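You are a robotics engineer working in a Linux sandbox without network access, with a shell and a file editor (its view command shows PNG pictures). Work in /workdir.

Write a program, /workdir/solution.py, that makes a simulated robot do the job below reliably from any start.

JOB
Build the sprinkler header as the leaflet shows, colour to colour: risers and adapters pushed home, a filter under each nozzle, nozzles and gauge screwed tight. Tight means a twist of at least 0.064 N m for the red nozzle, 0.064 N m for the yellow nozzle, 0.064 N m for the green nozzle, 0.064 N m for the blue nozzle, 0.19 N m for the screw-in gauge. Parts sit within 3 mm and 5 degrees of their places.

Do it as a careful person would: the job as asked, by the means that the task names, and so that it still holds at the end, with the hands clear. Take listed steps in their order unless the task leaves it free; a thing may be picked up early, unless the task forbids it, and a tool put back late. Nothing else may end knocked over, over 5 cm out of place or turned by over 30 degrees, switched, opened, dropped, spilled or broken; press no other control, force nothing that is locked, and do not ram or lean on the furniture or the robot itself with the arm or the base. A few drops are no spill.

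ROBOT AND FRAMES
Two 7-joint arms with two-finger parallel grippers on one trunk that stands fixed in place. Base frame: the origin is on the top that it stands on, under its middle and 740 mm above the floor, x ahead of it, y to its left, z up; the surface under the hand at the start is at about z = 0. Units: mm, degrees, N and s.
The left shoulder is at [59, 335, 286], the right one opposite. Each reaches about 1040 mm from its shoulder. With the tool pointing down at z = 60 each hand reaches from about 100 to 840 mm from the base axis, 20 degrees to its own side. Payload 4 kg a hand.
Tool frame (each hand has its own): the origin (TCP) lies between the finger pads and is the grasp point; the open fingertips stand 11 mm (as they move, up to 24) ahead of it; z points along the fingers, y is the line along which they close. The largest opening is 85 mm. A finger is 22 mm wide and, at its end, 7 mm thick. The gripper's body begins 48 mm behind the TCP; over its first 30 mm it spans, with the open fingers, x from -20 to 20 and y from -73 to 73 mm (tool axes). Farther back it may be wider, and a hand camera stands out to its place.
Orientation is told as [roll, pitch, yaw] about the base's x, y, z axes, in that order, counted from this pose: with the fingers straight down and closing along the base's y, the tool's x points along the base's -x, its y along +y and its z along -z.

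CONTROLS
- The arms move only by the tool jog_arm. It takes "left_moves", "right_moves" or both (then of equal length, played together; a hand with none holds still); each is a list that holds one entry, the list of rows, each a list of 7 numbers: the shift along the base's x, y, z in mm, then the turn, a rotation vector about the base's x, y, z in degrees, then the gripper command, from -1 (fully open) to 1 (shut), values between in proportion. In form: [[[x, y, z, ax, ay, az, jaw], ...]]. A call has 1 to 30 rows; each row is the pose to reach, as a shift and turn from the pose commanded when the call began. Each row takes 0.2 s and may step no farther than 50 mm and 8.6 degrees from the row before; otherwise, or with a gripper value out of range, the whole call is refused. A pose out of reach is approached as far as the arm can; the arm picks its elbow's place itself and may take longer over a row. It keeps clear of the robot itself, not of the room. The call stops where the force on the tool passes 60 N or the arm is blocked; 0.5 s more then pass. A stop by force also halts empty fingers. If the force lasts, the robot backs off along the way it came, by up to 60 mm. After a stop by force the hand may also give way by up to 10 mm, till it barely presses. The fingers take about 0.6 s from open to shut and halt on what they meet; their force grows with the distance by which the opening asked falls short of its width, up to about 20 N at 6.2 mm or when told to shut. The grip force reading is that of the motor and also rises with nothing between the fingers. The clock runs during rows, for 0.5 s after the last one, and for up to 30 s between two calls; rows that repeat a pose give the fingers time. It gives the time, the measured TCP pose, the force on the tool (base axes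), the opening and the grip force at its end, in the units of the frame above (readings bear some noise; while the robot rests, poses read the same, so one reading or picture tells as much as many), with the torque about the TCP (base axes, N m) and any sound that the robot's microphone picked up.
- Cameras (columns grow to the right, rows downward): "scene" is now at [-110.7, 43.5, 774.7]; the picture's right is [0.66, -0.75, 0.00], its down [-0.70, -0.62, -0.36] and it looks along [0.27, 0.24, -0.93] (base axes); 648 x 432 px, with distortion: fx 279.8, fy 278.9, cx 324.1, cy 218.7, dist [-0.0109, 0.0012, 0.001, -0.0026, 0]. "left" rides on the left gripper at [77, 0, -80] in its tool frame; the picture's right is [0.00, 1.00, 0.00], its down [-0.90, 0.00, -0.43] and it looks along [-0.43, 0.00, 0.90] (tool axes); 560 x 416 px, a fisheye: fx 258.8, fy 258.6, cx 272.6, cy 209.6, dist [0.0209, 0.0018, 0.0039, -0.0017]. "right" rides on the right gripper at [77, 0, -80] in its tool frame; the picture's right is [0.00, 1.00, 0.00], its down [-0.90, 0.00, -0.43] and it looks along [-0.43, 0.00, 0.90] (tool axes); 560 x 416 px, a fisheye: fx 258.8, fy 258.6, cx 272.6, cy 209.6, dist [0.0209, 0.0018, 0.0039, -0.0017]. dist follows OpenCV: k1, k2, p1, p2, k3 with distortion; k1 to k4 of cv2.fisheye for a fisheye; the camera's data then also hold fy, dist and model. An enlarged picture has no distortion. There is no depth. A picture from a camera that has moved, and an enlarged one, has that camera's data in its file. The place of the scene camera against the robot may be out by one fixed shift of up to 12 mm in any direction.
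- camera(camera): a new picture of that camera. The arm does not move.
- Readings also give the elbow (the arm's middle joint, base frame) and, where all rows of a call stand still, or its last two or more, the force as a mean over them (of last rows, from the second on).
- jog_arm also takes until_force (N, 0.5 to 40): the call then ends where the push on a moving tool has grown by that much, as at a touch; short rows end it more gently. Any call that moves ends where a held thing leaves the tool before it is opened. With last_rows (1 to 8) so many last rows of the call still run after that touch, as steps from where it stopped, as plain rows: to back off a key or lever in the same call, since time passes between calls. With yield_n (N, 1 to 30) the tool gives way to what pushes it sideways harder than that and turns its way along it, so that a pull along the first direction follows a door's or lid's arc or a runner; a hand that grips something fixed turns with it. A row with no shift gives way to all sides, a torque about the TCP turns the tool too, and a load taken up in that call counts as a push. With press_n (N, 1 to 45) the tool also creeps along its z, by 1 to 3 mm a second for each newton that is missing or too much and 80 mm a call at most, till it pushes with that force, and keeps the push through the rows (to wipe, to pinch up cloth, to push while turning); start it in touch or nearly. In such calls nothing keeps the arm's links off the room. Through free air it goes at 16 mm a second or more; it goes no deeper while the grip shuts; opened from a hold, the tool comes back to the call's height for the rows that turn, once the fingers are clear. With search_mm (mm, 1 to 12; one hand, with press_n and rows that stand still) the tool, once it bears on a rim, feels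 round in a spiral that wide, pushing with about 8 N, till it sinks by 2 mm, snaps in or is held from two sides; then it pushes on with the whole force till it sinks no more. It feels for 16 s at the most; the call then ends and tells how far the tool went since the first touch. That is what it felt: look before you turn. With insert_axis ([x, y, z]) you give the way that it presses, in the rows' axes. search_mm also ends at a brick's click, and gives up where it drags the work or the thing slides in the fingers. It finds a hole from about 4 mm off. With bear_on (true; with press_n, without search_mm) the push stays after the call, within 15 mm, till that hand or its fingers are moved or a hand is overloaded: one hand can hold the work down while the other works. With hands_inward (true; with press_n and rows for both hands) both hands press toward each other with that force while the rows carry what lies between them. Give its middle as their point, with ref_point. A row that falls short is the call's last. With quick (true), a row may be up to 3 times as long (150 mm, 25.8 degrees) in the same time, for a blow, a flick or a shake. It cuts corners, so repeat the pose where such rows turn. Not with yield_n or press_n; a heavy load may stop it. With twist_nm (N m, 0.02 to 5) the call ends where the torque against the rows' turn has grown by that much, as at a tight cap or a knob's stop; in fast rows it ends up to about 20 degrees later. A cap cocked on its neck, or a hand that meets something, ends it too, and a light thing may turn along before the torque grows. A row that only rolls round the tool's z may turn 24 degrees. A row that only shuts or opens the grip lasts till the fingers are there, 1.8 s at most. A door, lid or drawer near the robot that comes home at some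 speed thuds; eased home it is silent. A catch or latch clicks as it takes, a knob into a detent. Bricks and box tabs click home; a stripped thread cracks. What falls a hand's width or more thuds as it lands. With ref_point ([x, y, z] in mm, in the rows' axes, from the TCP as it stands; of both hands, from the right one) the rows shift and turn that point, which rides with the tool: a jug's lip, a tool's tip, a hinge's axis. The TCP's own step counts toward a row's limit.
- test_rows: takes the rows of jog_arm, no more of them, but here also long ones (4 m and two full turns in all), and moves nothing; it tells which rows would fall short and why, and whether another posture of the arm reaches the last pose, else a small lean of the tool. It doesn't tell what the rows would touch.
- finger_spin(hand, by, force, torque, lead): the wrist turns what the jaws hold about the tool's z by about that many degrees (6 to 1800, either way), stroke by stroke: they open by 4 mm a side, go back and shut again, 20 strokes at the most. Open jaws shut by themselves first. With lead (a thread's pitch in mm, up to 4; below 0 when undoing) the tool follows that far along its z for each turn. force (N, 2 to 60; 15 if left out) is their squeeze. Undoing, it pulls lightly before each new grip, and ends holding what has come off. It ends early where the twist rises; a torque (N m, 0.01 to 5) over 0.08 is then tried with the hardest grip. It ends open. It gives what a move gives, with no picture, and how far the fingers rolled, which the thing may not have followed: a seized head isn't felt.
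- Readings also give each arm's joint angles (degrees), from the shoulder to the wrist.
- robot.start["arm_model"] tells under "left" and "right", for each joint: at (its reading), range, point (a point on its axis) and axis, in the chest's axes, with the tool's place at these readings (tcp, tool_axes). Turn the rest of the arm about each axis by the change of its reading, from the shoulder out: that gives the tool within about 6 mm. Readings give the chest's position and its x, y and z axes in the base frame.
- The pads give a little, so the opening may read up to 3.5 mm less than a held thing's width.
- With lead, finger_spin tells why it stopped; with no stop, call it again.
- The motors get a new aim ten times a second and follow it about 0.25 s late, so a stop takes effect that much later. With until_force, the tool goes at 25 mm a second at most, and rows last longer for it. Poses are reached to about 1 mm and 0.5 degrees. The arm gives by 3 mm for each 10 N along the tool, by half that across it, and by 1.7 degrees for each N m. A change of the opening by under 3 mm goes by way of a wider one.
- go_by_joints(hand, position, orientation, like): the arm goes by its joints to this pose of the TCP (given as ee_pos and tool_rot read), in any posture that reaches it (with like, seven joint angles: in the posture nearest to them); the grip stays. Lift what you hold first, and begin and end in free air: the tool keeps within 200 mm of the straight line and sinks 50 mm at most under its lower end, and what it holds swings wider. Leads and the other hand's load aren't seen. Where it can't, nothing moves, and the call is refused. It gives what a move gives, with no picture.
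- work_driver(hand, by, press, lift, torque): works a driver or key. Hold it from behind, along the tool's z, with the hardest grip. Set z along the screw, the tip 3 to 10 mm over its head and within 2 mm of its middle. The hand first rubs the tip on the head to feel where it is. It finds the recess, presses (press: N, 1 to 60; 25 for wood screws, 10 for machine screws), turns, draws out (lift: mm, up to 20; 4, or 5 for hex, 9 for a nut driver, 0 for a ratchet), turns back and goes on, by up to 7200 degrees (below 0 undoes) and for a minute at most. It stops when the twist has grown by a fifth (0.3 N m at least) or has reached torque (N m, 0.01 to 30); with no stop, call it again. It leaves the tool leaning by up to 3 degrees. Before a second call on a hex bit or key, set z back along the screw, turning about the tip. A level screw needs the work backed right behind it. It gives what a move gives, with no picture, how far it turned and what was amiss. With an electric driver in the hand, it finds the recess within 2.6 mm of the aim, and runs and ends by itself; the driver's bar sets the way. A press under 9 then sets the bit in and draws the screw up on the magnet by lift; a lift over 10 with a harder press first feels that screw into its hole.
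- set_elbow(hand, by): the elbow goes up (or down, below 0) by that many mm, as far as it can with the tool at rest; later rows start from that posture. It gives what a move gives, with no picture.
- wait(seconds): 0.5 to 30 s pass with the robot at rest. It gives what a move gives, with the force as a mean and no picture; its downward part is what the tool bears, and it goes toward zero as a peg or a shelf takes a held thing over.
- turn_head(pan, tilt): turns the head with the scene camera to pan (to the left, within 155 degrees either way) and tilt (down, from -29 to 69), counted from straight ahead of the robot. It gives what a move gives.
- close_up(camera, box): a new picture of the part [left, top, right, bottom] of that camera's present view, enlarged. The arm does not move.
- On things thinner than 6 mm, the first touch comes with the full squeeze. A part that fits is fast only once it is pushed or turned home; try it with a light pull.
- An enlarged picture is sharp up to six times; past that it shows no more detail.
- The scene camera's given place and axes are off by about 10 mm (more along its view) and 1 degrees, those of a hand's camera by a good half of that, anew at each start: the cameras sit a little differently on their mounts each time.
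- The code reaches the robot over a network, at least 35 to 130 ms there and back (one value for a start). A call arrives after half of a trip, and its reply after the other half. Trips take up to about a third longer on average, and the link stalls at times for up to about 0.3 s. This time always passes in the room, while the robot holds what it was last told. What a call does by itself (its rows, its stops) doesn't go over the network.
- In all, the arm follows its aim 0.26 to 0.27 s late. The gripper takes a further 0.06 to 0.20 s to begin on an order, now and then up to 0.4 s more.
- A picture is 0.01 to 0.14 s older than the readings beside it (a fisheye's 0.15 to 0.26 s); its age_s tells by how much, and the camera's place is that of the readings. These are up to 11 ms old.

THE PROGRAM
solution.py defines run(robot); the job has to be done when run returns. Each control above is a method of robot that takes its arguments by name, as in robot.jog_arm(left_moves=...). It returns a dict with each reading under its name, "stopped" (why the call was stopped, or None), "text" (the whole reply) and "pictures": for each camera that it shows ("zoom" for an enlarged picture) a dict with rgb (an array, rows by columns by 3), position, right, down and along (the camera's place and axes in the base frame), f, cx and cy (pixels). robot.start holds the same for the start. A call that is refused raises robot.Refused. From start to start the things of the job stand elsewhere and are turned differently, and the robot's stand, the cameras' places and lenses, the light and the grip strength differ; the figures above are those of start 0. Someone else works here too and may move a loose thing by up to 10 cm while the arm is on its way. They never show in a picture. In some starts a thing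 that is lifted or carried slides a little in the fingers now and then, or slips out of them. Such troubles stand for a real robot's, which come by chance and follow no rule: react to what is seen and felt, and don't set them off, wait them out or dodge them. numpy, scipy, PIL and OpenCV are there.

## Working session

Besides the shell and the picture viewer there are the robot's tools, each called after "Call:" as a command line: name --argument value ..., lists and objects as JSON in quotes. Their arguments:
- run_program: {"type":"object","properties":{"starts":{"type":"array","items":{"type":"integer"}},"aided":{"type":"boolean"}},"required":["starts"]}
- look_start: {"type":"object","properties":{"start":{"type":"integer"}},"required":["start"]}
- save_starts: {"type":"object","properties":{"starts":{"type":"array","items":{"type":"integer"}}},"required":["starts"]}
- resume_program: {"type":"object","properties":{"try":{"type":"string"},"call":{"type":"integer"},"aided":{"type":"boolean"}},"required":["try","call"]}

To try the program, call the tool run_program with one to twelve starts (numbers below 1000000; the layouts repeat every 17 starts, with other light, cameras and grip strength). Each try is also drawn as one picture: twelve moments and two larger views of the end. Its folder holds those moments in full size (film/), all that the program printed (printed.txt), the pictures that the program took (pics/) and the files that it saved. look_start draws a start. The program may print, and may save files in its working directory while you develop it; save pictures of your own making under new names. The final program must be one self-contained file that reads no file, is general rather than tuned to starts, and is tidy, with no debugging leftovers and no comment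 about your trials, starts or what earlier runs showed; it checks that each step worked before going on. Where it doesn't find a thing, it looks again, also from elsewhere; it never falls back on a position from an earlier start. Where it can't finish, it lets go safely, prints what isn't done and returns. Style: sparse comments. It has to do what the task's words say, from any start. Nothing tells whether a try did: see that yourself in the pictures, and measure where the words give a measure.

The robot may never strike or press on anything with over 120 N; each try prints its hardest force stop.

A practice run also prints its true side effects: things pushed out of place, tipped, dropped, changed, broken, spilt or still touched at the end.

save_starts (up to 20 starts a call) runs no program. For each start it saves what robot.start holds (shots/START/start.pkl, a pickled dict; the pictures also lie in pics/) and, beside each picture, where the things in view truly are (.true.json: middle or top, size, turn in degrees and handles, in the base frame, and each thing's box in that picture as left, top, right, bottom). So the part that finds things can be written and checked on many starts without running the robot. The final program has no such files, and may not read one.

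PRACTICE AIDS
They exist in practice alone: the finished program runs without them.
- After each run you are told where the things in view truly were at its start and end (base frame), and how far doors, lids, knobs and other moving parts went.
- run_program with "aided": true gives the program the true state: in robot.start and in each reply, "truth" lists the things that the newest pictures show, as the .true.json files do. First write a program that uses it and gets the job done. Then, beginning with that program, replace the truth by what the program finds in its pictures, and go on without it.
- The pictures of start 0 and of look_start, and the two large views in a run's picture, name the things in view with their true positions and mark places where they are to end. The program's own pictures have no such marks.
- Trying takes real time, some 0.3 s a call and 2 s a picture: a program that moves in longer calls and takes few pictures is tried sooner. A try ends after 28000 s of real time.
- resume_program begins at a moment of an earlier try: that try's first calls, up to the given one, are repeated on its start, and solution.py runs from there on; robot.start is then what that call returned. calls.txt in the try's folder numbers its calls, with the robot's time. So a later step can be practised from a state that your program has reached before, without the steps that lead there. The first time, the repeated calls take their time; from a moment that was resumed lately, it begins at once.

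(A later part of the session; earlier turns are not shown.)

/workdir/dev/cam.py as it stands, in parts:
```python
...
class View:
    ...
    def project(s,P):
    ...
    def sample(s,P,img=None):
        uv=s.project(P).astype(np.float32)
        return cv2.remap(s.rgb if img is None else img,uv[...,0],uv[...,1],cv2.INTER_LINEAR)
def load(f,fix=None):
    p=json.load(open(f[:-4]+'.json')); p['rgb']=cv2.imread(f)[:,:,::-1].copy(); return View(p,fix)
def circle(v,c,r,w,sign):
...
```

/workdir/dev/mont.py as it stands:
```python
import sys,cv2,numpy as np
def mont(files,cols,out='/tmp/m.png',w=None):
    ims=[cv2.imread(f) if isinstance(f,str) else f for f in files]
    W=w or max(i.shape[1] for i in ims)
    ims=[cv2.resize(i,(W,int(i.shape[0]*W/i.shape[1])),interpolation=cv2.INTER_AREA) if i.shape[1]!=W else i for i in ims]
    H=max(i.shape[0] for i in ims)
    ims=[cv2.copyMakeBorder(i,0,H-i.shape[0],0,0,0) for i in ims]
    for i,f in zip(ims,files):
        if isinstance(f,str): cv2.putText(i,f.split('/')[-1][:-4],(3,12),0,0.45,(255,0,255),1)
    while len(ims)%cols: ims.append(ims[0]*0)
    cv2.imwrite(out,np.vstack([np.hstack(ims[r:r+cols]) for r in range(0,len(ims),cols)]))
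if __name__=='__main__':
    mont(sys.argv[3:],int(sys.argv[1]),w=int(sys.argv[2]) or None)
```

```bash
cd /workdir; head -c 900 shots/0/pics/000_scene.true.json; echo; python3 - <<'E'
import json,glob,pickle
for s in range(17):
    d={}
    for f in sorted(glob.glob(f'shots/{s}/pics/*.true.json')):
        t=json.load(open(f))
        for o in (t if isinstance(t,list) else t.get('things',[])):
            p=o.get('middle') or o.get('top') or o.get('middle_mm')
            if p is None: 
                if s==0: print(o)
                continue
            d[(o['name'],tuple(p))]=1
    st=pickle.load(open(f'shots/{s}/start.pkl','rb'))
    print(s,'L',st['left_ee_pos'],'R',st['right_ee_pos'],st['head pan, tilt'])
    sh=lambda n:''.join(w[0] for w in n.replace('-',' ').split())
    print('   ',' '.join('%s(%d,%d)'%(sh(n),p[0],p[1]) for n,p in sorted(d)))
E
```

```text
{"time_s": 0.0, "things": [{"name": "filter screen", "centre": [118.0, -56.0, 27.0], "size": [14.0, 14.0, 30.0], "yaw": -98.0, "tilt": 0, "foot_top_z": [12.0, 42.0], "box": [406, 279, 412, 284]}, {"name": "filter screen", "centre": [112.0, -101.0, 27.0], "size": [14.0, 14.0, 30.0], "yaw": -98.0, "tilt": 0, "foot_top_z": [12.0, 42.0], "box": [418, 292, 425, 298]}, {"name": "filter screen", "centre": [163.0, -62.0, 27.0], "size": [14.0, 14.0, 30.0], "yaw": -98.0, "tilt": 0, "foot_top_z": [12.0, 42.0], "box": [417, 267, 423, 273]}, {"name": "filter screen", "centre": [157.0, -107.0, 27.0], "size": [14.0, 14.0, 30.0], "yaw": -98.0, "tilt": 0, "foot_top_z": [12.0, 42.0], "box": [430, 280, 436, 286]}, {"name": "red-collared riser", "centre": [162.0, 523.0, 43.0], "size": [27.0, 27.0, 65.0], "yaw": -59.0, "tilt": 0, "foot_top_z": [10.0, 75.0]}, {"name": "red spray adapter", "centre": [345.0, 27
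{'name': 'filter screen', 'centre': [118.0, -56.0, 27.0], 'size': [14.0, 14.0, 30.0], 'yaw': -98.0, 'tilt': 0, 'foot_top_z': [12.0, 42.0]}
{'name': 'filter screen', 'centre': [112.0, -101.0, 27.0], 'size': [14.0, 14.0, 30.0], 'yaw': -98.0, 'tilt': 0, 'foot_top_z': [12.0, 42.0]}
{'name': 'filter screen', 'centre': [163.0, -62.0, 27.0], 'size': [14.0, 14.0, 30.0], 'yaw': -98.0, 'tilt': 0, 'foot_top_z': [12.0, 42.0]}
{'name': 'filter screen', 'centre': [157.0, -107.0, 27.0], 'size': [14.0, 14.0, 30.0], 'yaw': -98.0, 'tilt': 0, 'foot_top_z': [12.0, 42.0]}
{'name': 'red-collared riser', 'centre': [162.0, 523.0, 43.0], 'size': [27.0, 27.0, 65.0], 'yaw': -59.0, 'tilt': 0, 'foot_top_z': [10.0, 75.0], 'box': [202, -85, 233, -51]}
{'name': 'red spray adapter', 'centre': [345.0, 270.0, 24.0], 'size': [27.0, 27.0, 48.0], 'yaw': -81.0, 'tilt': 0, 'foot_top_z': [0.0, 48.0], 'box': [53, 72, 88, 102]}
{'name': 'red nozzle', 'centre': [101.0, 202.0, 13.0], 'size': [25.0, 25.0, 25.0], 'yaw': -114.0, 'tilt': 0, 'foot_top_z': [0.0, 25.0], 'box': [29, -45, 64, -14]}
{'name': 'yellow-collared riser', 'centre': [183.0, 605.0, 52.0], 'size': [27.0, 27.0, 83.0], 'yaw': -59.0, 'tilt': 0, 'foot_top_z': [10.0, 93.0], 'box': [276, -82, 303, -42]}
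{'name': 'yellow spray adapter', 'centre': [213.0, 248.0, 24.0], 'size': [27.0, 27.0, 48.0], 'yaw': -95.0, 'tilt': 0, 'foot_top_z': [0.0, 48.0], 'box': [34, -9, 83, 37]}
{'name': 'yellow nozzle', 'centre': [261.0, 277.0, 13.0], 'size': [25.0, 25.0, 25.0], 'yaw': -97.0, 'tilt': 0, 'foot_top_z': [0.0, 25.0], 'box': [62, 23, 90, 51]}
{'name': 'green-collared riser', 'centre': [132.0, 575.0, 61.0], 'size': [27.0, 27.0, 101.0], 'yaw': -59.0, 'tilt': 0, 'foot_top_z': [10.0, 111.0], 'box': [250, -94, 271, -72]}
{'name': 'green spray adapter', 'centre': [262.0, 383.0, 24.0], 'size': [27.0, 27.0, 48.0], 'yaw': -115.0, 'tilt': 0, 'foot_top_z': [0.0, 48.0], 'box': [106, 2, 147, 38]}
{'name': 'green nozzle', 'centre': [332.0, 56.0, 13.0], 'size': [25.0, 25.0, 25.0], 'yaw': -66.0, 'tilt': 0, 'foot_top_z': [0.0, 25.0], 'box': [-6, 92, 13, 115]}
{'name': 'blue-collared riser', 'centre': [214.0, 554.0, 70.0], 'size': [27.0, 27.0, 119.0], 'yaw': -59.0, 'tilt': 0, 'foot_top_z': [10.0, 129.0], 'box': [216, -79, 258, -21]}
{'name': 'blue spray adapter', 'centre': [161.0, 248.0, 24.0], 'size': [27.0, 27.0, 48.0], 'yaw': -123.0, 'tilt': 0, 'foot_top_z': [0.0, 48.0], 'box': [31, -41, 89, 13]}
{'name': 'blue nozzle', 'centre': [226.0, 149.0, 13.0], 'size': [25.0, 25.0, 25.0], 'yaw': -92.0, 'tilt': 0, 'foot_top_z': [0.0, 25.0], 'box': [12, 23, 41, 54]}
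{'name': 'filter screen', 'centre': [118.0, -56.0, 27.0], 'size': [14.0, 14.0, 30.0], 'yaw': -98.0, 'tilt': 0, 'foot_top_z': [12.0, 42.0], 'box': [237, -25, 248, -15]}
{'name': 'filter screen', 'centre': [112.0, -101.0, 27.0], 'size': [14.0, 14.0, 30.0], 'yaw': -98.0, 'tilt': 0, 'foot_top_z': [12.0, 42.0], 'box': [205, -27, 218, -15]}
{'name': 'filter screen', 'centre': [163.0, -62.0, 27.0], 'size': [14.0, 14.0, 30.0], 'yaw': -98.0, 'tilt': 0, 'foot_top_z': [12.0, 42.0], 'box': [232, 2, 244, 13]}
{'name': 'filter screen', 'centre': [157.0, -107.0, 27.0], 'size': [14.0, 14.0, 30.0], 'yaw': -98.0, 'tilt': 0, 'foot_top_z': [12.0, 42.0], 'box': [201, 1, 213, 12]}
{'name': 'red-collared riser', 'centre': [162.0, 523.0, 43.0], 'size': [27.0, 27.0, 65.0], 'yaw': -59.0, 'tilt': 0, 'foot_top_z': [10.0, 75.0], 'box': [523, 51, 557, 86]}
{'name': 'red spray adapter', 'centre': [345.0, 270.0, 24.0], 'size': [27.0, 27.0, 48.0], 'yaw': -81.0, 'tilt': 0, 'foot_top_z': [0.0, 48.0], 'box': [420, 125, 445, 146]}
{'name': 'red nozzle', 'centre': [101.0, 202.0, 13.0], 'size': [25.0, 25.0, 25.0], 'yaw': -114.0, 'tilt': 0, 'foot_top_z': [0.0, 25.0], 'box': [390, -19, 417, 4]}
{'name': 'yellow-collared riser', 'centre': [183.0, 605.0, 52.0], 'size': [27.0, 27.0, 83.0], 'yaw': -59.0, 'tilt': 0, 'foot_top_z': [10.0, 93.0], 'box': [544, 75, 563, 98]}
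{'name': 'yellow spray adapter', 'centre': [213.0, 248.0, 24.0], 'size': [27.0, 27.0, 48.0], 'yaw': -95.0, 'tilt': 0, 'foot_top_z': [0.0, 48.0], 'box': [413, 45, 445, 72]}
{'name': 'yellow nozzle', 'centre': [261.0, 277.0, 13.0], 'size': [25.0, 25.0, 25.0], 'yaw': -97.0, 'tilt': 0, 'foot_top_z': [0.0, 25.0], 'box': [428, 79, 448, 98]}
{'name': 'green-collared riser', 'centre': [132.0, 575.0, 61.0], 'size': [27.0, 27.0, 101.0], 'yaw': -59.0, 'tilt': 0, 'foot_top_z': [10.0, 111.0], 'box': [539, 49, 555, 69]}
{'name': 'green spray adapter', 'centre': [262.0, 383.0, 24.0], 'size': [27.0, 27.0, 48.0], 'yaw': -115.0, 'tilt': 0, 'foot_top_z': [0.0, 48.0], 'box': [469, 88, 498, 112]}
{'name': 'green nozzle', 'centre': [332.0, 56.0, 13.0], 'size': [25.0, 25.0, 25.0], 'yaw': -66.0, 'tilt': 0, 'foot_top_z': [0.0, 25.0], 'box': [306, 108, 323, 125]}
{'name': 'blue-collared riser', 'centre': [214.0, 554.0, 70.0], 'size': [27.0, 27.0, 119.0], 'yaw': -59.0, 'tilt': 0, 'foot_top_z': [10.0, 129.0], 'box': [530, 78, 566, 112]}
{'name': 'blue spray adapter', 'centre': [161.0, 248.0, 24.0], 'size': [27.0, 27.0, 48.0], 'yaw': -123.0, 'tilt': 0, 'foot_top_z': [0.0, 48.0], 'box': [412, 14, 449, 45]}
{'name': 'blue nozzle', 'centre': [226.0, 149.0, 13.0], 'size': [25.0, 25.0, 25.0], 'yaw': -92.0, 'tilt': 0, 'foot_top_z': [0.0, 25.0], 'box': [363, 47, 384, 67]}
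{'name': 'filter screen', 'centre': [118.0, -56.0, 27.0], 'size': [14.0, 14.0, 30.0], 'yaw': -98.0, 'tilt': 0, 'foot_top_z': [12.0, 42.0], 'box': [406, 279, 412, 284]}
{'name': 'filter screen', 'centre': [112.0, -101.0, 27.0], 'size': [14.0, 14.0, 30.0], 'yaw': -98.0, 'tilt': 0, 'foot_top_z': [12.0, 42.0], 'box': [418, 292, 425, 298]}
{'name': 'filter screen', 'centre': [163.0, -62.0, 27.0], 'size': [14.0, 14.0, 30.0], 'yaw': -98.0, 'tilt': 0, 'foot_top_z': [12.0, 42.0], 'box': [417, 267, 423, 273]}
{'name': 'filter screen', 'centre': [157.0, -107.0, 27.0], 'size': [14.0, 14.0, 30.0], 'yaw': -98.0, 'tilt': 0, 'foot_top_z': [12.0, 42.0], 'box': [430, 280, 436, 286]}
{'name': 'red-collared riser', 'centre': [162.0, 523.0, 43.0], 'size': [27.0, 27.0, 65.0], 'yaw': -59.0, 'tilt': 0, 'foot_top_z': [10.0, 75.0]}
{'name': 'red spray adapter', 'centre': [345.0, 270.0, 24.0], 'size': [27.0, 27.0, 48.0], 'yaw': -81.0, 'tilt': 0, 'foot_top_z': [0.0, 48.0], 'box': [360, 152, 370, 165]}
{'name': 'red nozzle', 'centre': [101.0, 202.0, 13.0], 'size': [25.0, 25.0, 25.0], 'yaw': -114.0, 'tilt': 0, 'foot_top_z': [0.0, 25.0], 'box': [326, 223, 335, 233]}
{'name': 'yellow-collared riser', 'centre': [183.0, 605.0, 52.0], 'size': [27.0, 27.0, 83.0], 'yaw': -59.0, 'tilt': 0, 'foot_top_z': [10.0, 93.0]}
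{'name': 'yellow spray adapter', 'centre': [213.0, 248.0, 24.0], 'size': [27.0, 27.0, 48.0], 'yaw': -95.0, 'tilt': 0, 'foot_top_z': [0.0, 48.0], 'box': [338, 185, 348, 198]}
{'name': 'yellow nozzle', 'centre': [261.0, 277.0, 13.0], 'size': [25.0, 25.0, 25.0], 'yaw': -97.0, 'tilt': 0, 'foot_top_z': [0.0, 25.0], 'box': [342, 172, 350, 182]}
{'name': 'green-collared riser', 'centre': [132.0, 575.0, 61.0], 'size': [27.0, 27.0, 101.0], 'yaw': -59.0, 'tilt': 0, 'foot_top_z': [10.0, 111.0], 'box': [238, 127, 245, 143]}
{'name': 'green spray adapter', 'centre': [262.0, 383.0, 24.0], 'size': [27.0, 27.0, 48.0], 'yaw': -115.0, 'tilt': 0, 'foot_top_z': [0.0, 48.0], 'box': [317, 149, 325, 163]}
{'name': 'green nozzle', 'centre': [332.0, 56.0, 13.0], 'size': [25.0, 25.0, 25.0], 'yaw': -66.0, 'tilt': 0, 'foot_top_z': [0.0, 25.0], 'box': [413, 200, 422, 207]}
{'name': 'blue-collared riser', 'centre': [214.0, 554.0, 70.0], 'size': [27.0, 27.0, 119.0], 'yaw': -59.0, 'tilt': 0, 'foot_top_z': [10.0, 129.0]}
{'name': 'blue spray adapter', 'centre': [161.0, 248.0, 24.0], 'size': [27.0, 27.0, 48.0], 'yaw': -123.0, 'tilt': 0, 'foot_top_z': [0.0, 48.0], 'box': [327, 196, 337, 210]}
{'name': 'blue nozzle', 'centre': [226.0, 149.0, 13.0], 'size': [25.0, 25.0, 25.0], 'yaw': -92.0, 'tilt': 0, 'foot_top_z': [0.0, 25.0], 'box': [367, 205, 376, 215]}
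0 L [462.8, 593.2, 293.0] R [376.0, -8.4, 354.0] [41.5, 68.8]
    
1 L [369.2, 72.9, 358.8] R [447.4, -309.2, 287.0] [-9.7, 68.8]
    
2 L [454.7, 68.4, 372.4] R [361.2, -284.3, 368.6] [16.5, 68.8]
    
3 L [65.0, 801.8, 296.3] R [376.3, 2.0, 323.0] [51.4, 61.9]
    
4 L [208.0, 781.6, 278.4] R [370.2, 65.2, 267.4] [42.4, 64.6]
    
5 L [62.3, 676.2, 360.4] R [375.3, 27.0, 303.8] [37.8, 58.8]
    
6 L [459.8, -7.8, 372.4] R [498.2, -498.7, 330.7] [4.2, 67.5]
    
7 L [457.6, -45.9, 371.5] R [420.0, -465.5, 330.7] [-13.1, 68.8]
    
8 L [542.4, 35.2, 294.7] R [537.3, -452.3, 291.4] [11.2, 68.8]
    
9 L [456.4, 56.2, 372.5] R [433.3, -328.3, 319.6] [12.9, 58.0]
    
10 L [425.3, 174.4, 327.9] R [415.8, -196.9, 350.0] [33.1, 68.6]
    
11 L [452.6, 81.5, 302.6] R [401.0, -367.1, 294.8] [0.7, 69.4]
    
12 L [391.0, 490.0, 310.2] R [370.9, 64.4, 290.5] [42.2, 65.4]
    
13 L [541.1, 49.5, 319.4] R [471.4, -270.7, 272.9] [16.3, 64.4]
    
14 L [457.5, -46.5, 372.5] R [431.6, -593.1, 277.2] [-16.6, 65.5]
    
15 L [458.0, -40.1, 372.5] R [430.2, -533.9, 361.0] [-4.2, 68.0]
    
16 L [436.4, 523.6, 316.3] R [375.1, 27.3, 368.9] [46.0, 68.8]
    
```

View /tmp/m.png

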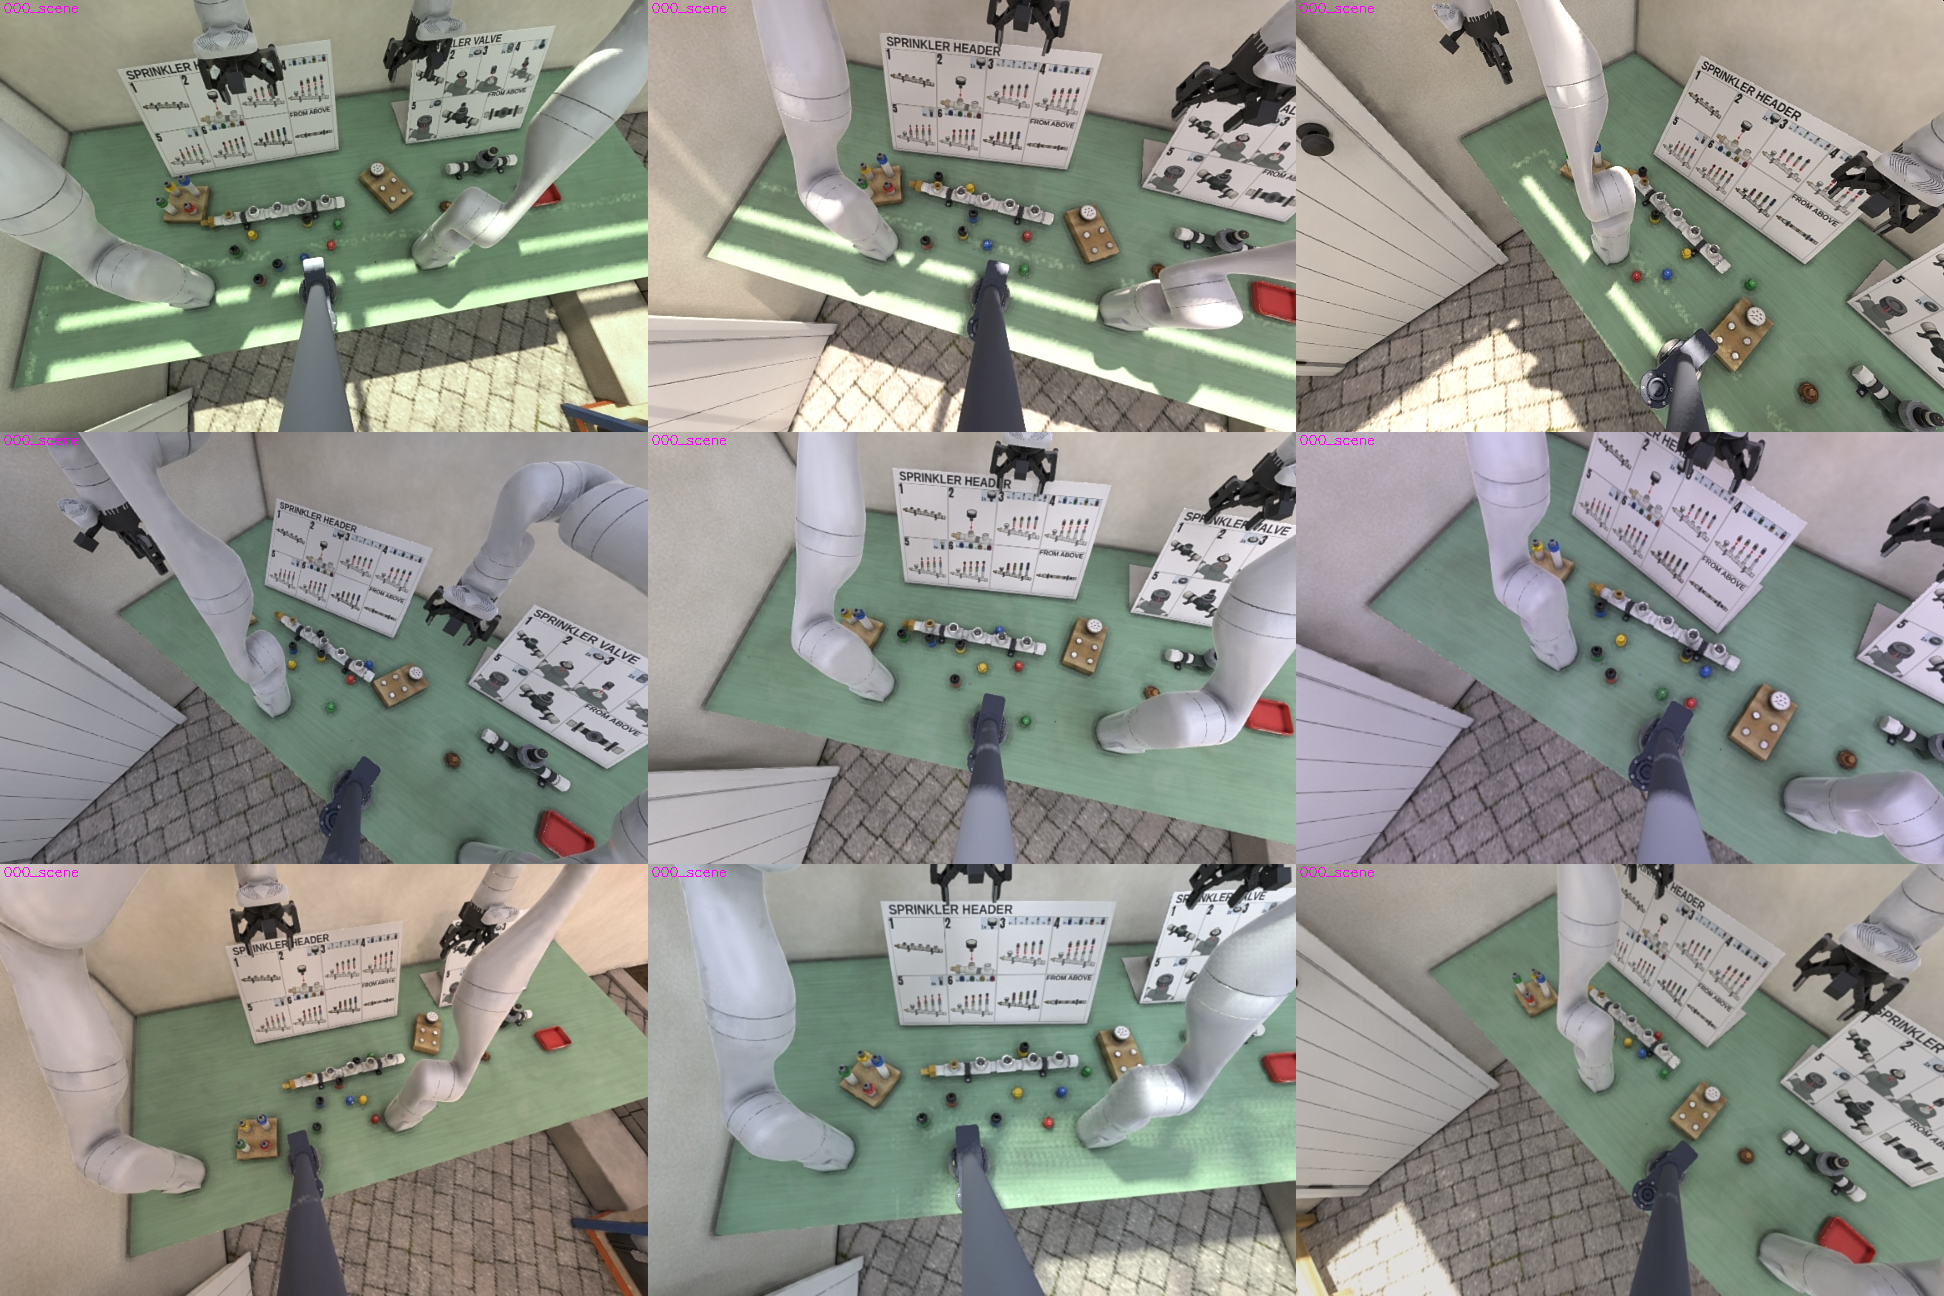

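```bash
cd /workdir; python3 - <<'E'
import json,glob,pickle
L={}
for s in range(17):
    d={}
    for f in sorted(glob.glob(f'shots/{s}/pics/*.true.json')):
        for o in json.load(open(f))['things']: d[(o['name'],tuple(o['centre']))]=o
    sh=lambda n:''.join(w[0] for w in n.replace('-collared','').replace('spray ','').split())
    L[s]=[(sh(n),p,o['yaw']) for (n,p),o in sorted(d.items())]
    print(s,' '.join('%s%d,%d'%(sh(n),p[0],p[1]) for n,p in sorted(d)))
pickle.dump(L,open('dev/layouts.pkl','wb'))
E
```

```text
0 bn226,149 ba161,248 br214,554 fs112,-101 fs118,-56 fs157,-107 fs163,-62 gn332,56 ga262,383 gr132,575 rn101,202 ra345,270 rr162,523 yn261,277 ya213,248 yr183,605
1 bn100,25 ba91,100 br354,327 fs230,-262 fs251,-303 fs270,-240 fs292,-281 gn188,-88 ga150,216 gr305,396 rn126,-57 ra58,154 rr295,337 yn195,169 ya210,2 yr364,386
2 bn134,41 ba205,102 br266,380 fs189,-240 fs214,-278 fs227,-215 fs252,-253 gn93,-72 ga294,235 gr186,411 rn189,-60 ra93,205 rr211,356 yn291,137 ya147,116 yr241,435
3 bn125,175 ba120,396 br195,579 fs104,-22 fs107,-68 fs150,-19 fs153,-65 gn279,17 ga158,456 gr122,622 rn57,222 ra286,467 rr137,564 yn208,186 ya213,325 yr180,637
4 bn182,229 ba226,407 br313,601 fs147,-5 fs171,-45 fs187,18 fs210,-21 gn340,142 ga120,416 gr255,663 rn255,216 ra266,347 rr253,603 yn163,308 ya333,274 yr314,661
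5 bn344,172 ba232,412 br219,636 fs286,54 fs305,96 fs328,35 fs347,77 gn147,182 ga89,426 gr173,707 rn261,189 ra331,370 rr161,649 yn183,374 ya270,318 yr232,695
6 bn154,45 ba186,174 br334,392 fs180,-251 fs184,-205 fs226,-254 fs230,-209 gn125,-148 ga80,159 gr279,457 rn219,-92 ra110,239 rr274,397 yn214,71 ya124,98 yr339,451
7 bn133,-70 ba137,114 br224,276 fs164,-345 fs171,-390 fs209,-338 fs216,-383 gn69,-99 ga124,166 gr172,343 rn97,-152 ra72,71 rr164,283 yn211,13 ya201,124 yr231,335
8 bn290,21 ba217,214 br217,402 fs237,-243 fs247,-198 fs282,-254 fs292,-209 gn41,-94 ga215,300 hl533,87 rn191,-52 ra111,114 sg339,-244 yn165,48 ya214,124 yr227,462
9 bn170,-42 ba190,156 br228,399 fs236,-274 fs246,-229 fs281,-284 fs290,-239 gn266,-150 ga170,263 gr208,481 rn284,19 ra81,169 rr177,430 yn130,106 ya285,88 yr259,451
10 bn204,-10 ba207,301 br257,468 fs110,-195 fs115,-149 fs156,-199 fs160,-153 gn98,53 ga100,240 gr194,524 rn113,-16 ra69,180 rr197,464 yn164,210 ya214,50 yr254,528
11 bn192,117 ba128,138 br293,341 fs196,-258 fs202,-213 fs242,-264 fs248,-218 gn62,-65 ga49,158 gr228,397 rn108,-40 ra207,263 rr233,337 yn112,41 ya296,222 yr288,401
12 bn117,212 ba148,347 br154,561 fs110,-27 fs112,-73 fs156,-25 fs158,-71 gn129,80 ga278,512 gr104,629 rn277,149 ra158,414 rr95,570 yn214,251 ya218,324 yr163,620
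13 bn194,-55 ba158,173 br315,371 fs230,-239 fs248,-281 fs272,-221 fs290,-263 gn89,-29 ga53,218 gr277,447 rn50,63 ra214,210 rr258,390 yn205,135 ya294,173 yr334,428
14 bn153,-192 ba169,-94 br131,83 fs273,-549 fs296,-509 fs313,-572 fs336,-532 gn293,-318 ga90,-63 gr83,153 rn70,-251 ra219,-175 rr72,94 yn143,-235 ya278,-254 yr142,142
15 bn168,-264 ba103,-76 br251,205 fs210,-436 fs214,-482 fs256,-432 fs260,-478 gn223,-346 ga119,109 gr238,289 rn86,-212 ra167,33 rr203,240 yn176,-145 ya302,-179 yr286,253
16 bn208,291 ba154,477 br133,669 fs138,67 fs141,21 fs184,70 fs187,24 gn208,194 ga162,535 gr83,738 rn292,300 ra107,542 rr74,678 yn205,350 ya182,405 yr142,728
```

```bash
cd /workdir; for d in runs/*; do echo $d $(ls $d/pics/*.png | wc -l) $(ls $d/pics/*zoom*.png 2>/dev/null | wc -l); done; python3 - <<'E'
import pickle,json
st=pickle.load(open('/workdir/shots/6/start.pkl','rb'))
print(list(st))
print(json.dumps(st['arm_model']['left'])[:1500])
print({k:(v if k!='rgb' else v.shape) for k,v in st['pictures']['left'].items()})
E
python3 dev/mont.py 6 320 $(ls runs/003_start6/pics/*.png | head -24)
```

```text
runs/002_start6 12 9
runs/003_start6 20 9
runs/004_start6 21 9
runs/005_start6 3 0
runs/006_start6 15 6
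runs/007_start6 8 4
runs/008_start6 26 13
runs/009_start6 0 0
runs/010_start6 8 0
runs/011_start6 6 3
runs/012_start6 18 9
runs/013_start6 11 6
runs/014_start6 0 0
runs/015_start6 15 0
['stopped', 'text', 'time', 'left_ee_pos', 'left_tool_rot', 'left_ft_force', 'left_torque', 'left_finger_gap', 'left_grasp_force', 'left_joint angles', 'left_elbow', 'right_ee_pos', 'right_tool_rot', 'right_ft_force', 'right_torque', 'right_finger_gap', 'right_grasp_force', 'right_joint angles', 'right_elbow', 'chest position', 'chest axes', 'head pan, tilt', 'pictures', 'arm_model']
{"at": [34.39, 30.7, -11.83, 53.78, 6.04, 96.03, 136.03], "range": [[-175.0, 175.0], [-126.0, 126.0], [-175.0, 175.0], [2.0, 145.0], [-175.0, 175.0], [-117.0, 117.0], [-175.0, 175.0]], "point": [[60.0, 330.0, -128.3], [63.0, 334.4, 0.0], [155.3, 279.0, 180.9], [239.4, 213.9, 362.5], [384.2, 65.4, 385.1], [459.8, -7.8, 396.2], [459.7, -7.9, 228.7]], "axis": [[0.0, 0.0, -1.0], [0.5649, 0.8252, 0.0], [0.4212, -0.2884, 0.8599], [0.6984, 0.7081, -0.1047], [0.7157, -0.6904, 0.105], [0.6943, 0.7197, 0.0], [-0.0001, 0.0001, -1.0]], "slides": [false, false, false, false, false, false, false], "tcp": [459.7, -7.9, 86.7], "tool_axes": [[-1.0, 0.0001, 0.0001], [0.0001, 1.0, 0.0001], [-0.0001, 0.0001, -1.0]]}
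{'position': array([383.1,  -8.7, 451.7]), 'right': array([1.1e-03, 1.0e+00, 4.0e-04]), 'down': array([ 0.9031, -0.0011,  0.4293]), 'along': array([ 4.293e-01, -1.000e-04, -9.031e-01]), 'f': 258.8, 'cx': 272.6, 'cy': 209.6, 'fy': 258.6, 'dist': array([ 0.0209,  0.0018,  0.0039, -0.0017]), 'model': 'fisheye', 'age_s': 0.178, 'rgb': (416, 560, 3)}ls: cannot access 'runs/009_start6/pics/*.png': No such file or directory
ls: cannot access 'runs/014_start6/pics/*.png': No such file or directory
```

View /tmp/m.png

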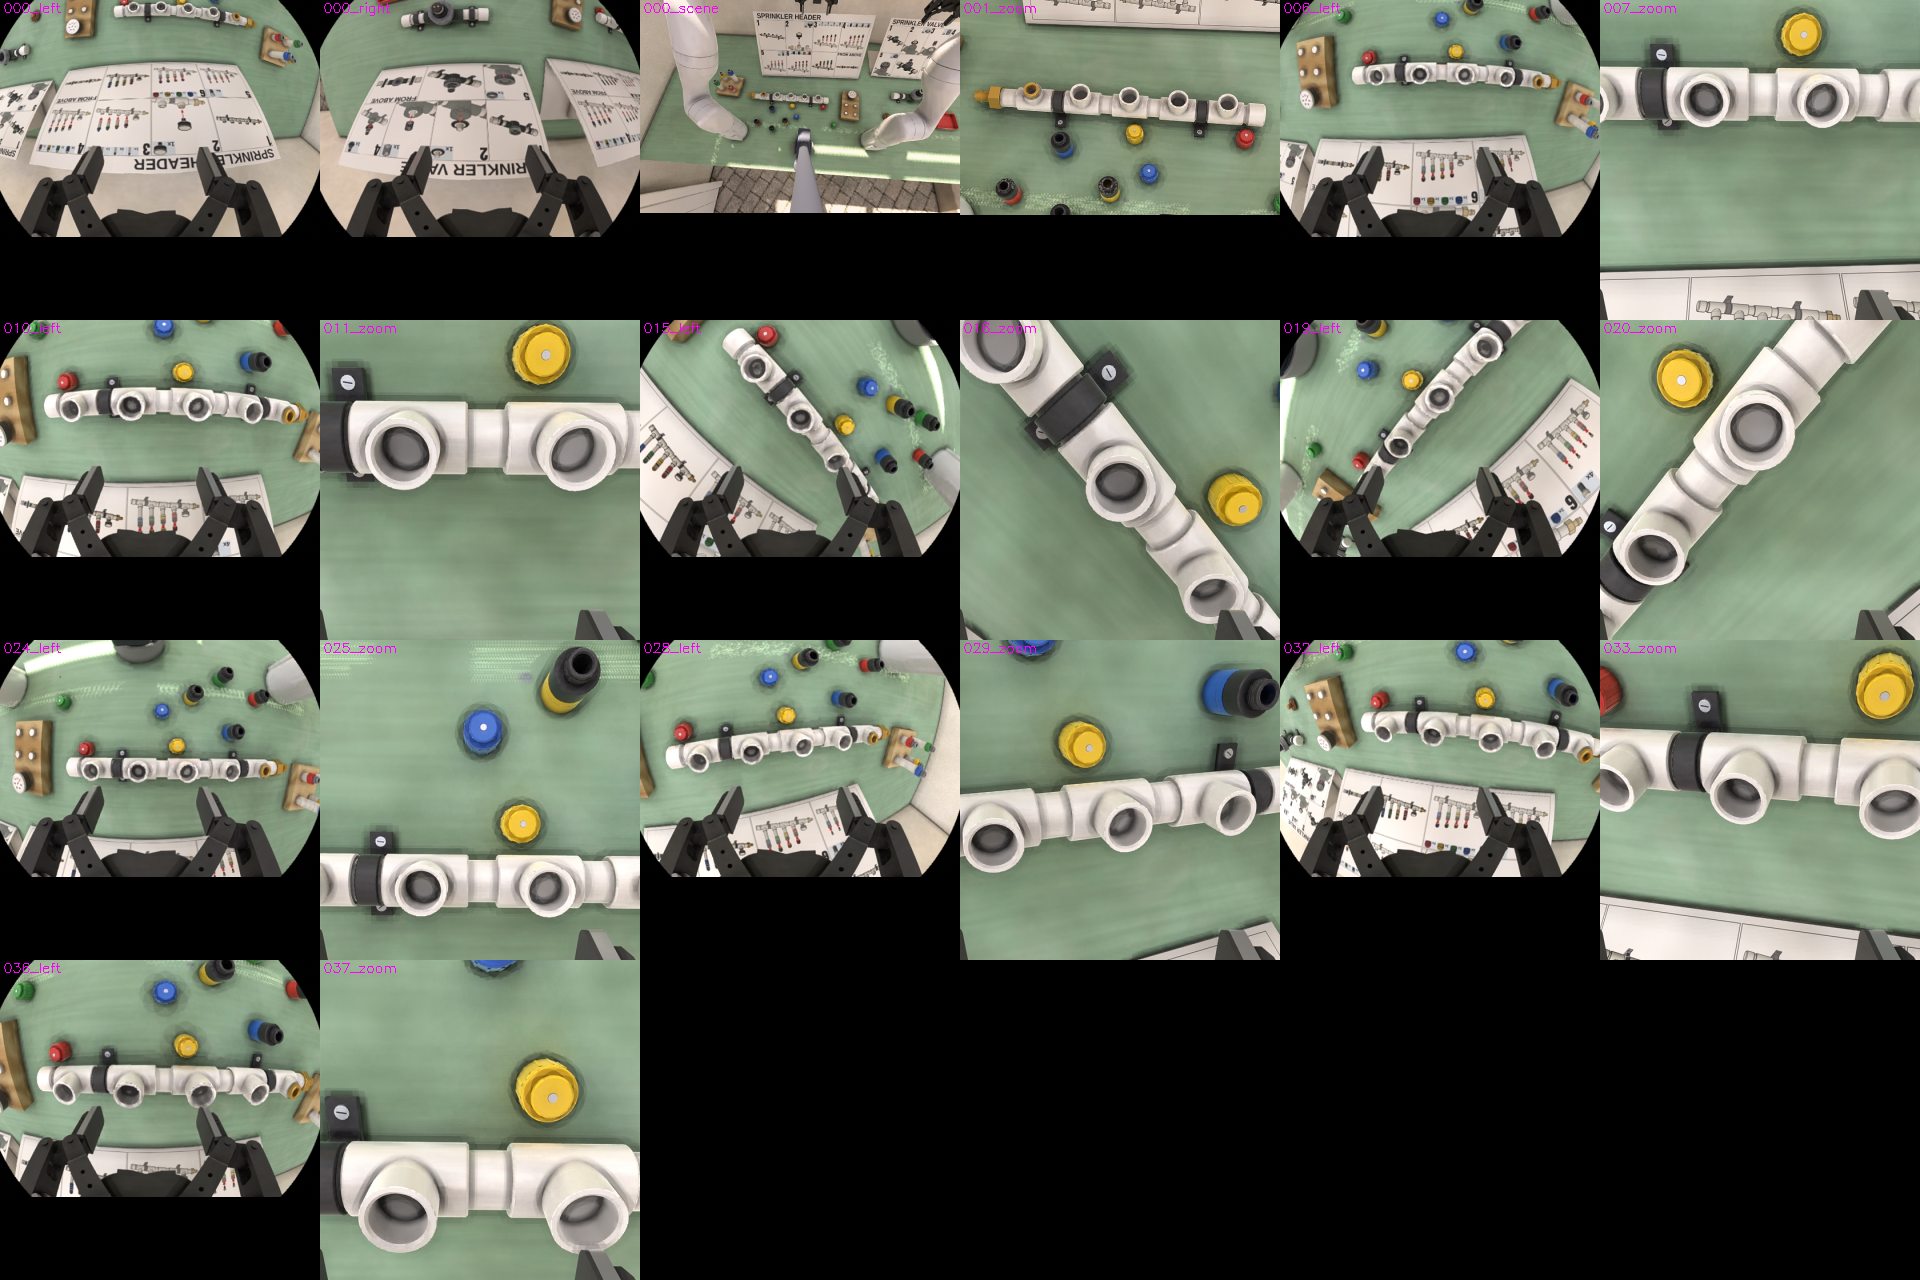

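```bash
cd /workdir; python3 - <<'E'
import sys; sys.path.insert(0,'dev')
from cam import *
fix=np.array([4.82,-1.49,-9.91,-0.17,0.24,-0.57])
out=[]
for f,z in (('006_left',30),('024_left',30),('006_left',3)):
    v=load(f'runs/003_start6/pics/{f}.png',fix)
    X,Y=np.meshgrid(np.arange(200,300,.33),np.arange(330,-150,-.33),indexing='ij')
    I=v.sample(np.stack([X,Y,X*0+z],-1))[:,:,::-1].copy()
    for y in range(-140,330,20):
        u=int((330-y)/.33); cv2.line(I,(u,0),(u,8),(0,0,255)); cv2.putText(I,str(y),(u-10,20),0,.35,(0,0,255))
    for x in range(210,300,10):
        u=int((x-200)/.33); cv2.line(I,(0,u),(8,u),(0,0,255)); cv2.putText(I,str(x),(10,u+4),0,.35,(0,0,255))
    out.append(I)
cv2.imwrite('/tmp/m.png',np.vstack(out))
E
```

```text
(no output)
```

View /tmp/m.png

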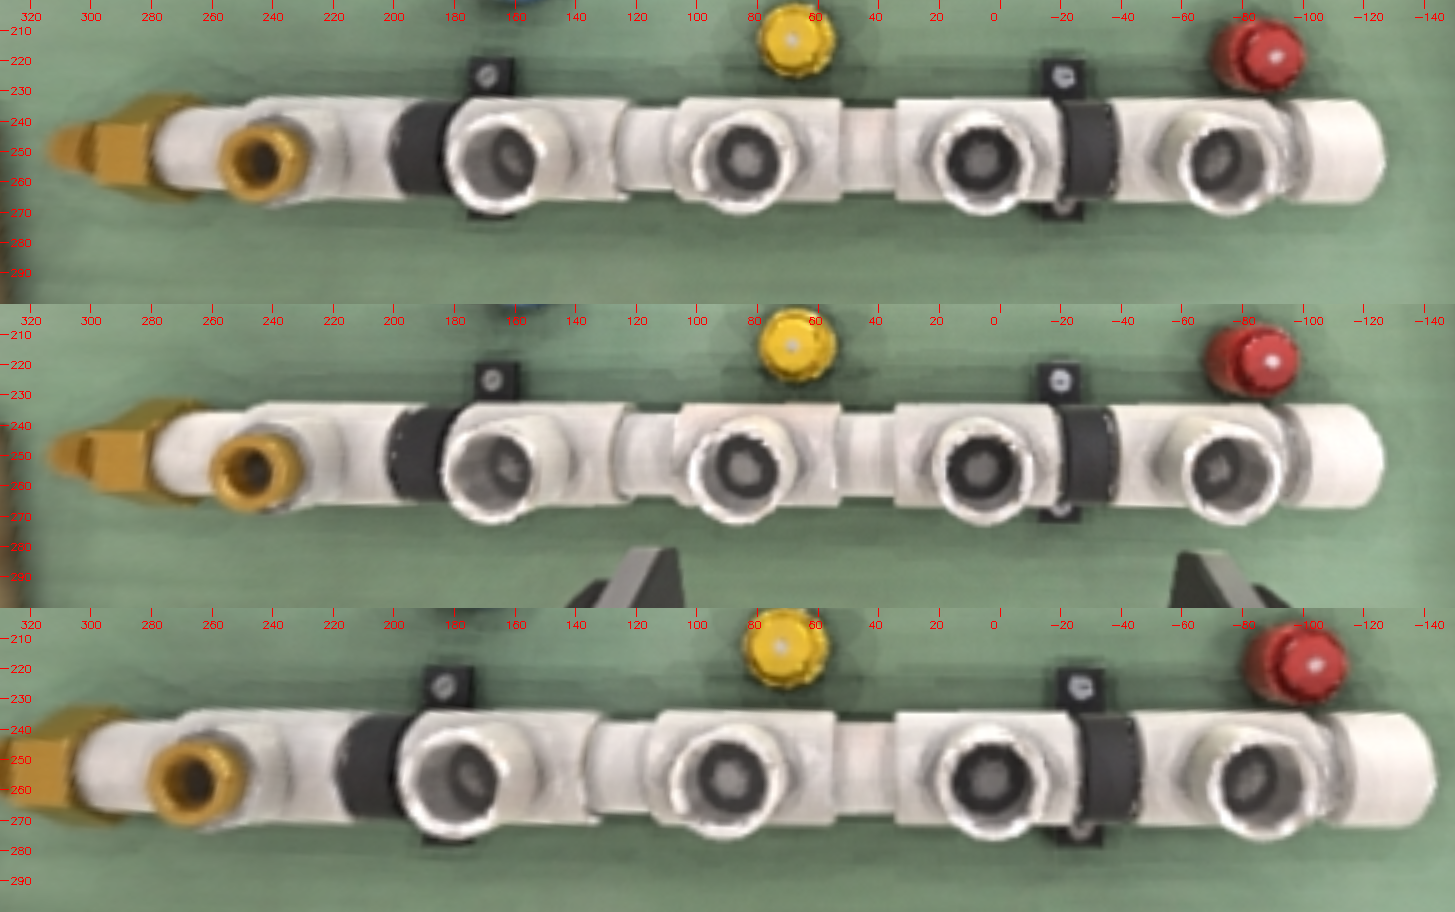

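```bash
cd /workdir; cat > /tmp/man.py <<'E'
import sys; sys.path.insert(0,'dev')
from cam import *
import pickle,time
def paints(v):
    im=v.rgb.astype(np.float32)
    X,Y=np.meshgrid(np.arange(50,400,10.),np.arange(-700,700,10.))
    uv=v.project(np.stack([X,Y,X*0],-1)).reshape(-1,2).round().astype(int); H,W=im.shape[:2]
    uv=uv[((uv>=0)&(uv<[W,H])).all(1)]; c=im[uv[:,1],uv[:,0]]
    g=(c[:,1]>1.08*c[:,0])&(c[:,1]>1.03*c[:,2])
    b=np.median(c[g],0)
    hsv=cv2.cvtColor(im*np.float32([128,160,132]/b)/255,cv2.COLOR_RGB2HSV); h,s,val=hsv[...,0],hsv[...,1],hsv[...,2]
    band=lambda x,a,b,w:np.clip(np.minimum(x-a,b-x)/w+.5,0,1)
    return b,dict(white=band(s,-1,.12,.06)*band(val,.5,9,.2),black=band(val,-1,.35,.15),brass=band(h,25,55,10)*band(s,.4,2,.2),bench=band(h,90,160,20)*band(s,.12,.4,.06)*band(val,.35,9,.1))
M=[('white',[(s,t,42) for s in range(-190,181,12) if abs(abs(s)-105)>14 for t in(-9,9)],1),('black',[(s,t,45) for s in(-105,105) for t in(-8,0,8)],.6),
('brass',[(s,t,40) for s in(195,203,211) for t in(-5,5)],.6),('bench',[(s,t,28) for s in range(-190,200,20) for t in(-30,30)]+[(-215,0,28)],1)]
out=[];res={}
for s in range(17):
    st=pickle.load(open(f'shots/{s}/start.pkl','rb')); v=View(st['pictures']['scene']); b,P=paints(v); t0=time.time()
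    X,Y=np.meshgrid(np.arange(-100,700,4.),np.arange(-1000,1000,4.),indexing='ij')
    maps={k:v.sample(np.stack([X,Y,X*0+pts[0][2]],-1),P[k]) for k,pts,w in M}
    best=[]
    for a in np.arange(50,131,2.):
        c,sn=np.cos(np.radians(a)),np.sin(np.radians(a)); S=0
        for k,pts,w in M:
            for p in pts:
                i,j=int(round((p[0]*c-p[1]*sn)/4)),int(round((p[0]*sn+p[1]*c)/4))
                S=S+maps[k][60+i:140+i,70+j:430+j]*(w/len(pts))
        i,j=np.unravel_index(S.argmax(),S.shape); best.append((S.max(),X[60+i,0],Y[0,70+j],a))
    sc,x,y,a=max(best); u=np.array([np.cos(np.radians(a)),np.sin(np.radians(a))])
    so=np.array([x,y])+np.outer([140,70,0,-70,-140],u); res[s]=(x,y,a)
    print(s,b,round(sc,2),x,y,a,'L',np.linalg.norm(so-[60,330],axis=1).round(),'R',np.linalg.norm(so-[60,-330],axis=1).round(),round(time.time()-t0,1))
    im=v.rgb[:,:,::-1].copy()
    for q in so: cv2.circle(im,tuple(v.project([*q,62]).round().astype(int).tolist()),5,(255,0,255),1)
    cu=v.project([x,y,30]).astype(int); out.append(im[max(cu[1]-70,0):cu[1]+70,cu[0]-120:cu[0]+120])
pickle.dump(res,open('dev/manifolds.pkl','wb'))
from mont import mont
mont(out,6,w=320)
E
python3 /tmp/man.py
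```

```text
0 [ 93. 140. 129.] 2.63 296.0 236.0 90.0 L [240. 237. 254. 287. 332.] R [744. 678. 613. 549. 487.] 0.2
1 [ 94. 120.  94.] 2.85 236.0 68.0 90.0 L [214. 260. 316. 376. 439.] R [566. 500. 435. 372. 312.] 0.2
2 [109. 127. 107.] 2.68 232.0 84.0 90.0 L [202. 246. 300. 360. 423.] R [580. 514. 448. 385. 324.] 0.2
3 [107. 127. 104.] 2.48 264.0 280.0 90.0 L [223. 205. 210. 237. 279.] R [777. 710. 643. 577. 512.] 0.2
4 [107. 131. 116.] 2.71 288.0 328.0 90.0 L [267. 238. 228. 239. 269.] R [830. 763. 696. 631. 566.] 0.3
5 [ 99. 122. 109.] 2.61 280.0 344.0 90.0 L [269. 235. 220. 227. 254.] R [843. 776. 709. 643. 578.] 0.3
6 [111. 127. 100.] 2.55 264.0 80.0 90.0 L [232. 272. 323. 379. 440.] R [587. 522. 458. 397. 338.] 0.3
7 [110. 132. 110.] 2.69 260.0 -8.0 90.0 L [281. 334. 393. 454. 518.] R [503. 440. 379. 322. 270.] 0.2
8 [115. 140. 123.] 2.7 232.0 64.0 90.0 L [213. 261. 317. 377. 441.] R [561. 495. 430. 367. 307.] 0.2
9 [107. 129. 105.] 2.81 240.0 88.0 90.0 L [207. 249. 302. 360. 422.] R [586. 520. 455. 392. 331.] 0.2
10 [112. 133. 125.] 2.66 248.0 136.0 90.0 L [196. 225. 270. 324. 383.] R [634. 568. 502. 438. 376.] 0.2
11 [ 96. 111.  93.] 2.76 240.0 92.0 90.0 L [205. 246. 298. 357. 419.] R [590. 524. 459. 395. 335.] 0.2
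12 [ 96. 123. 111.] 2.5 276.0 280.0 90.0 L [234. 217. 222. 247. 288.] R [780. 713. 647. 582. 517.] 0.2
13 [ 99. 110.  86.] 2.77 248.0 120.0 88.0 L [205. 236. 282. 336. 395.] R [621. 554. 488. 423. 360.] 0.2
14 [113. 127. 102.] 2.71 252.0 -212.0 88.0 L [448. 511. 575. 641. 707.] R [324. 270. 225. 196. 188.] 0.2
15 [108. 138. 121.] 2.83 244.0 -120.0 90.0 L [360. 422. 486. 552. 618.] R [395. 335. 279. 231. 197.] 0.2
16 [108. 130. 111.] 2.21 256.0 376.0 90.0 L [270. 228. 201. 197. 217.] R [868. 800. 733. 666. 599.] 0.2
```

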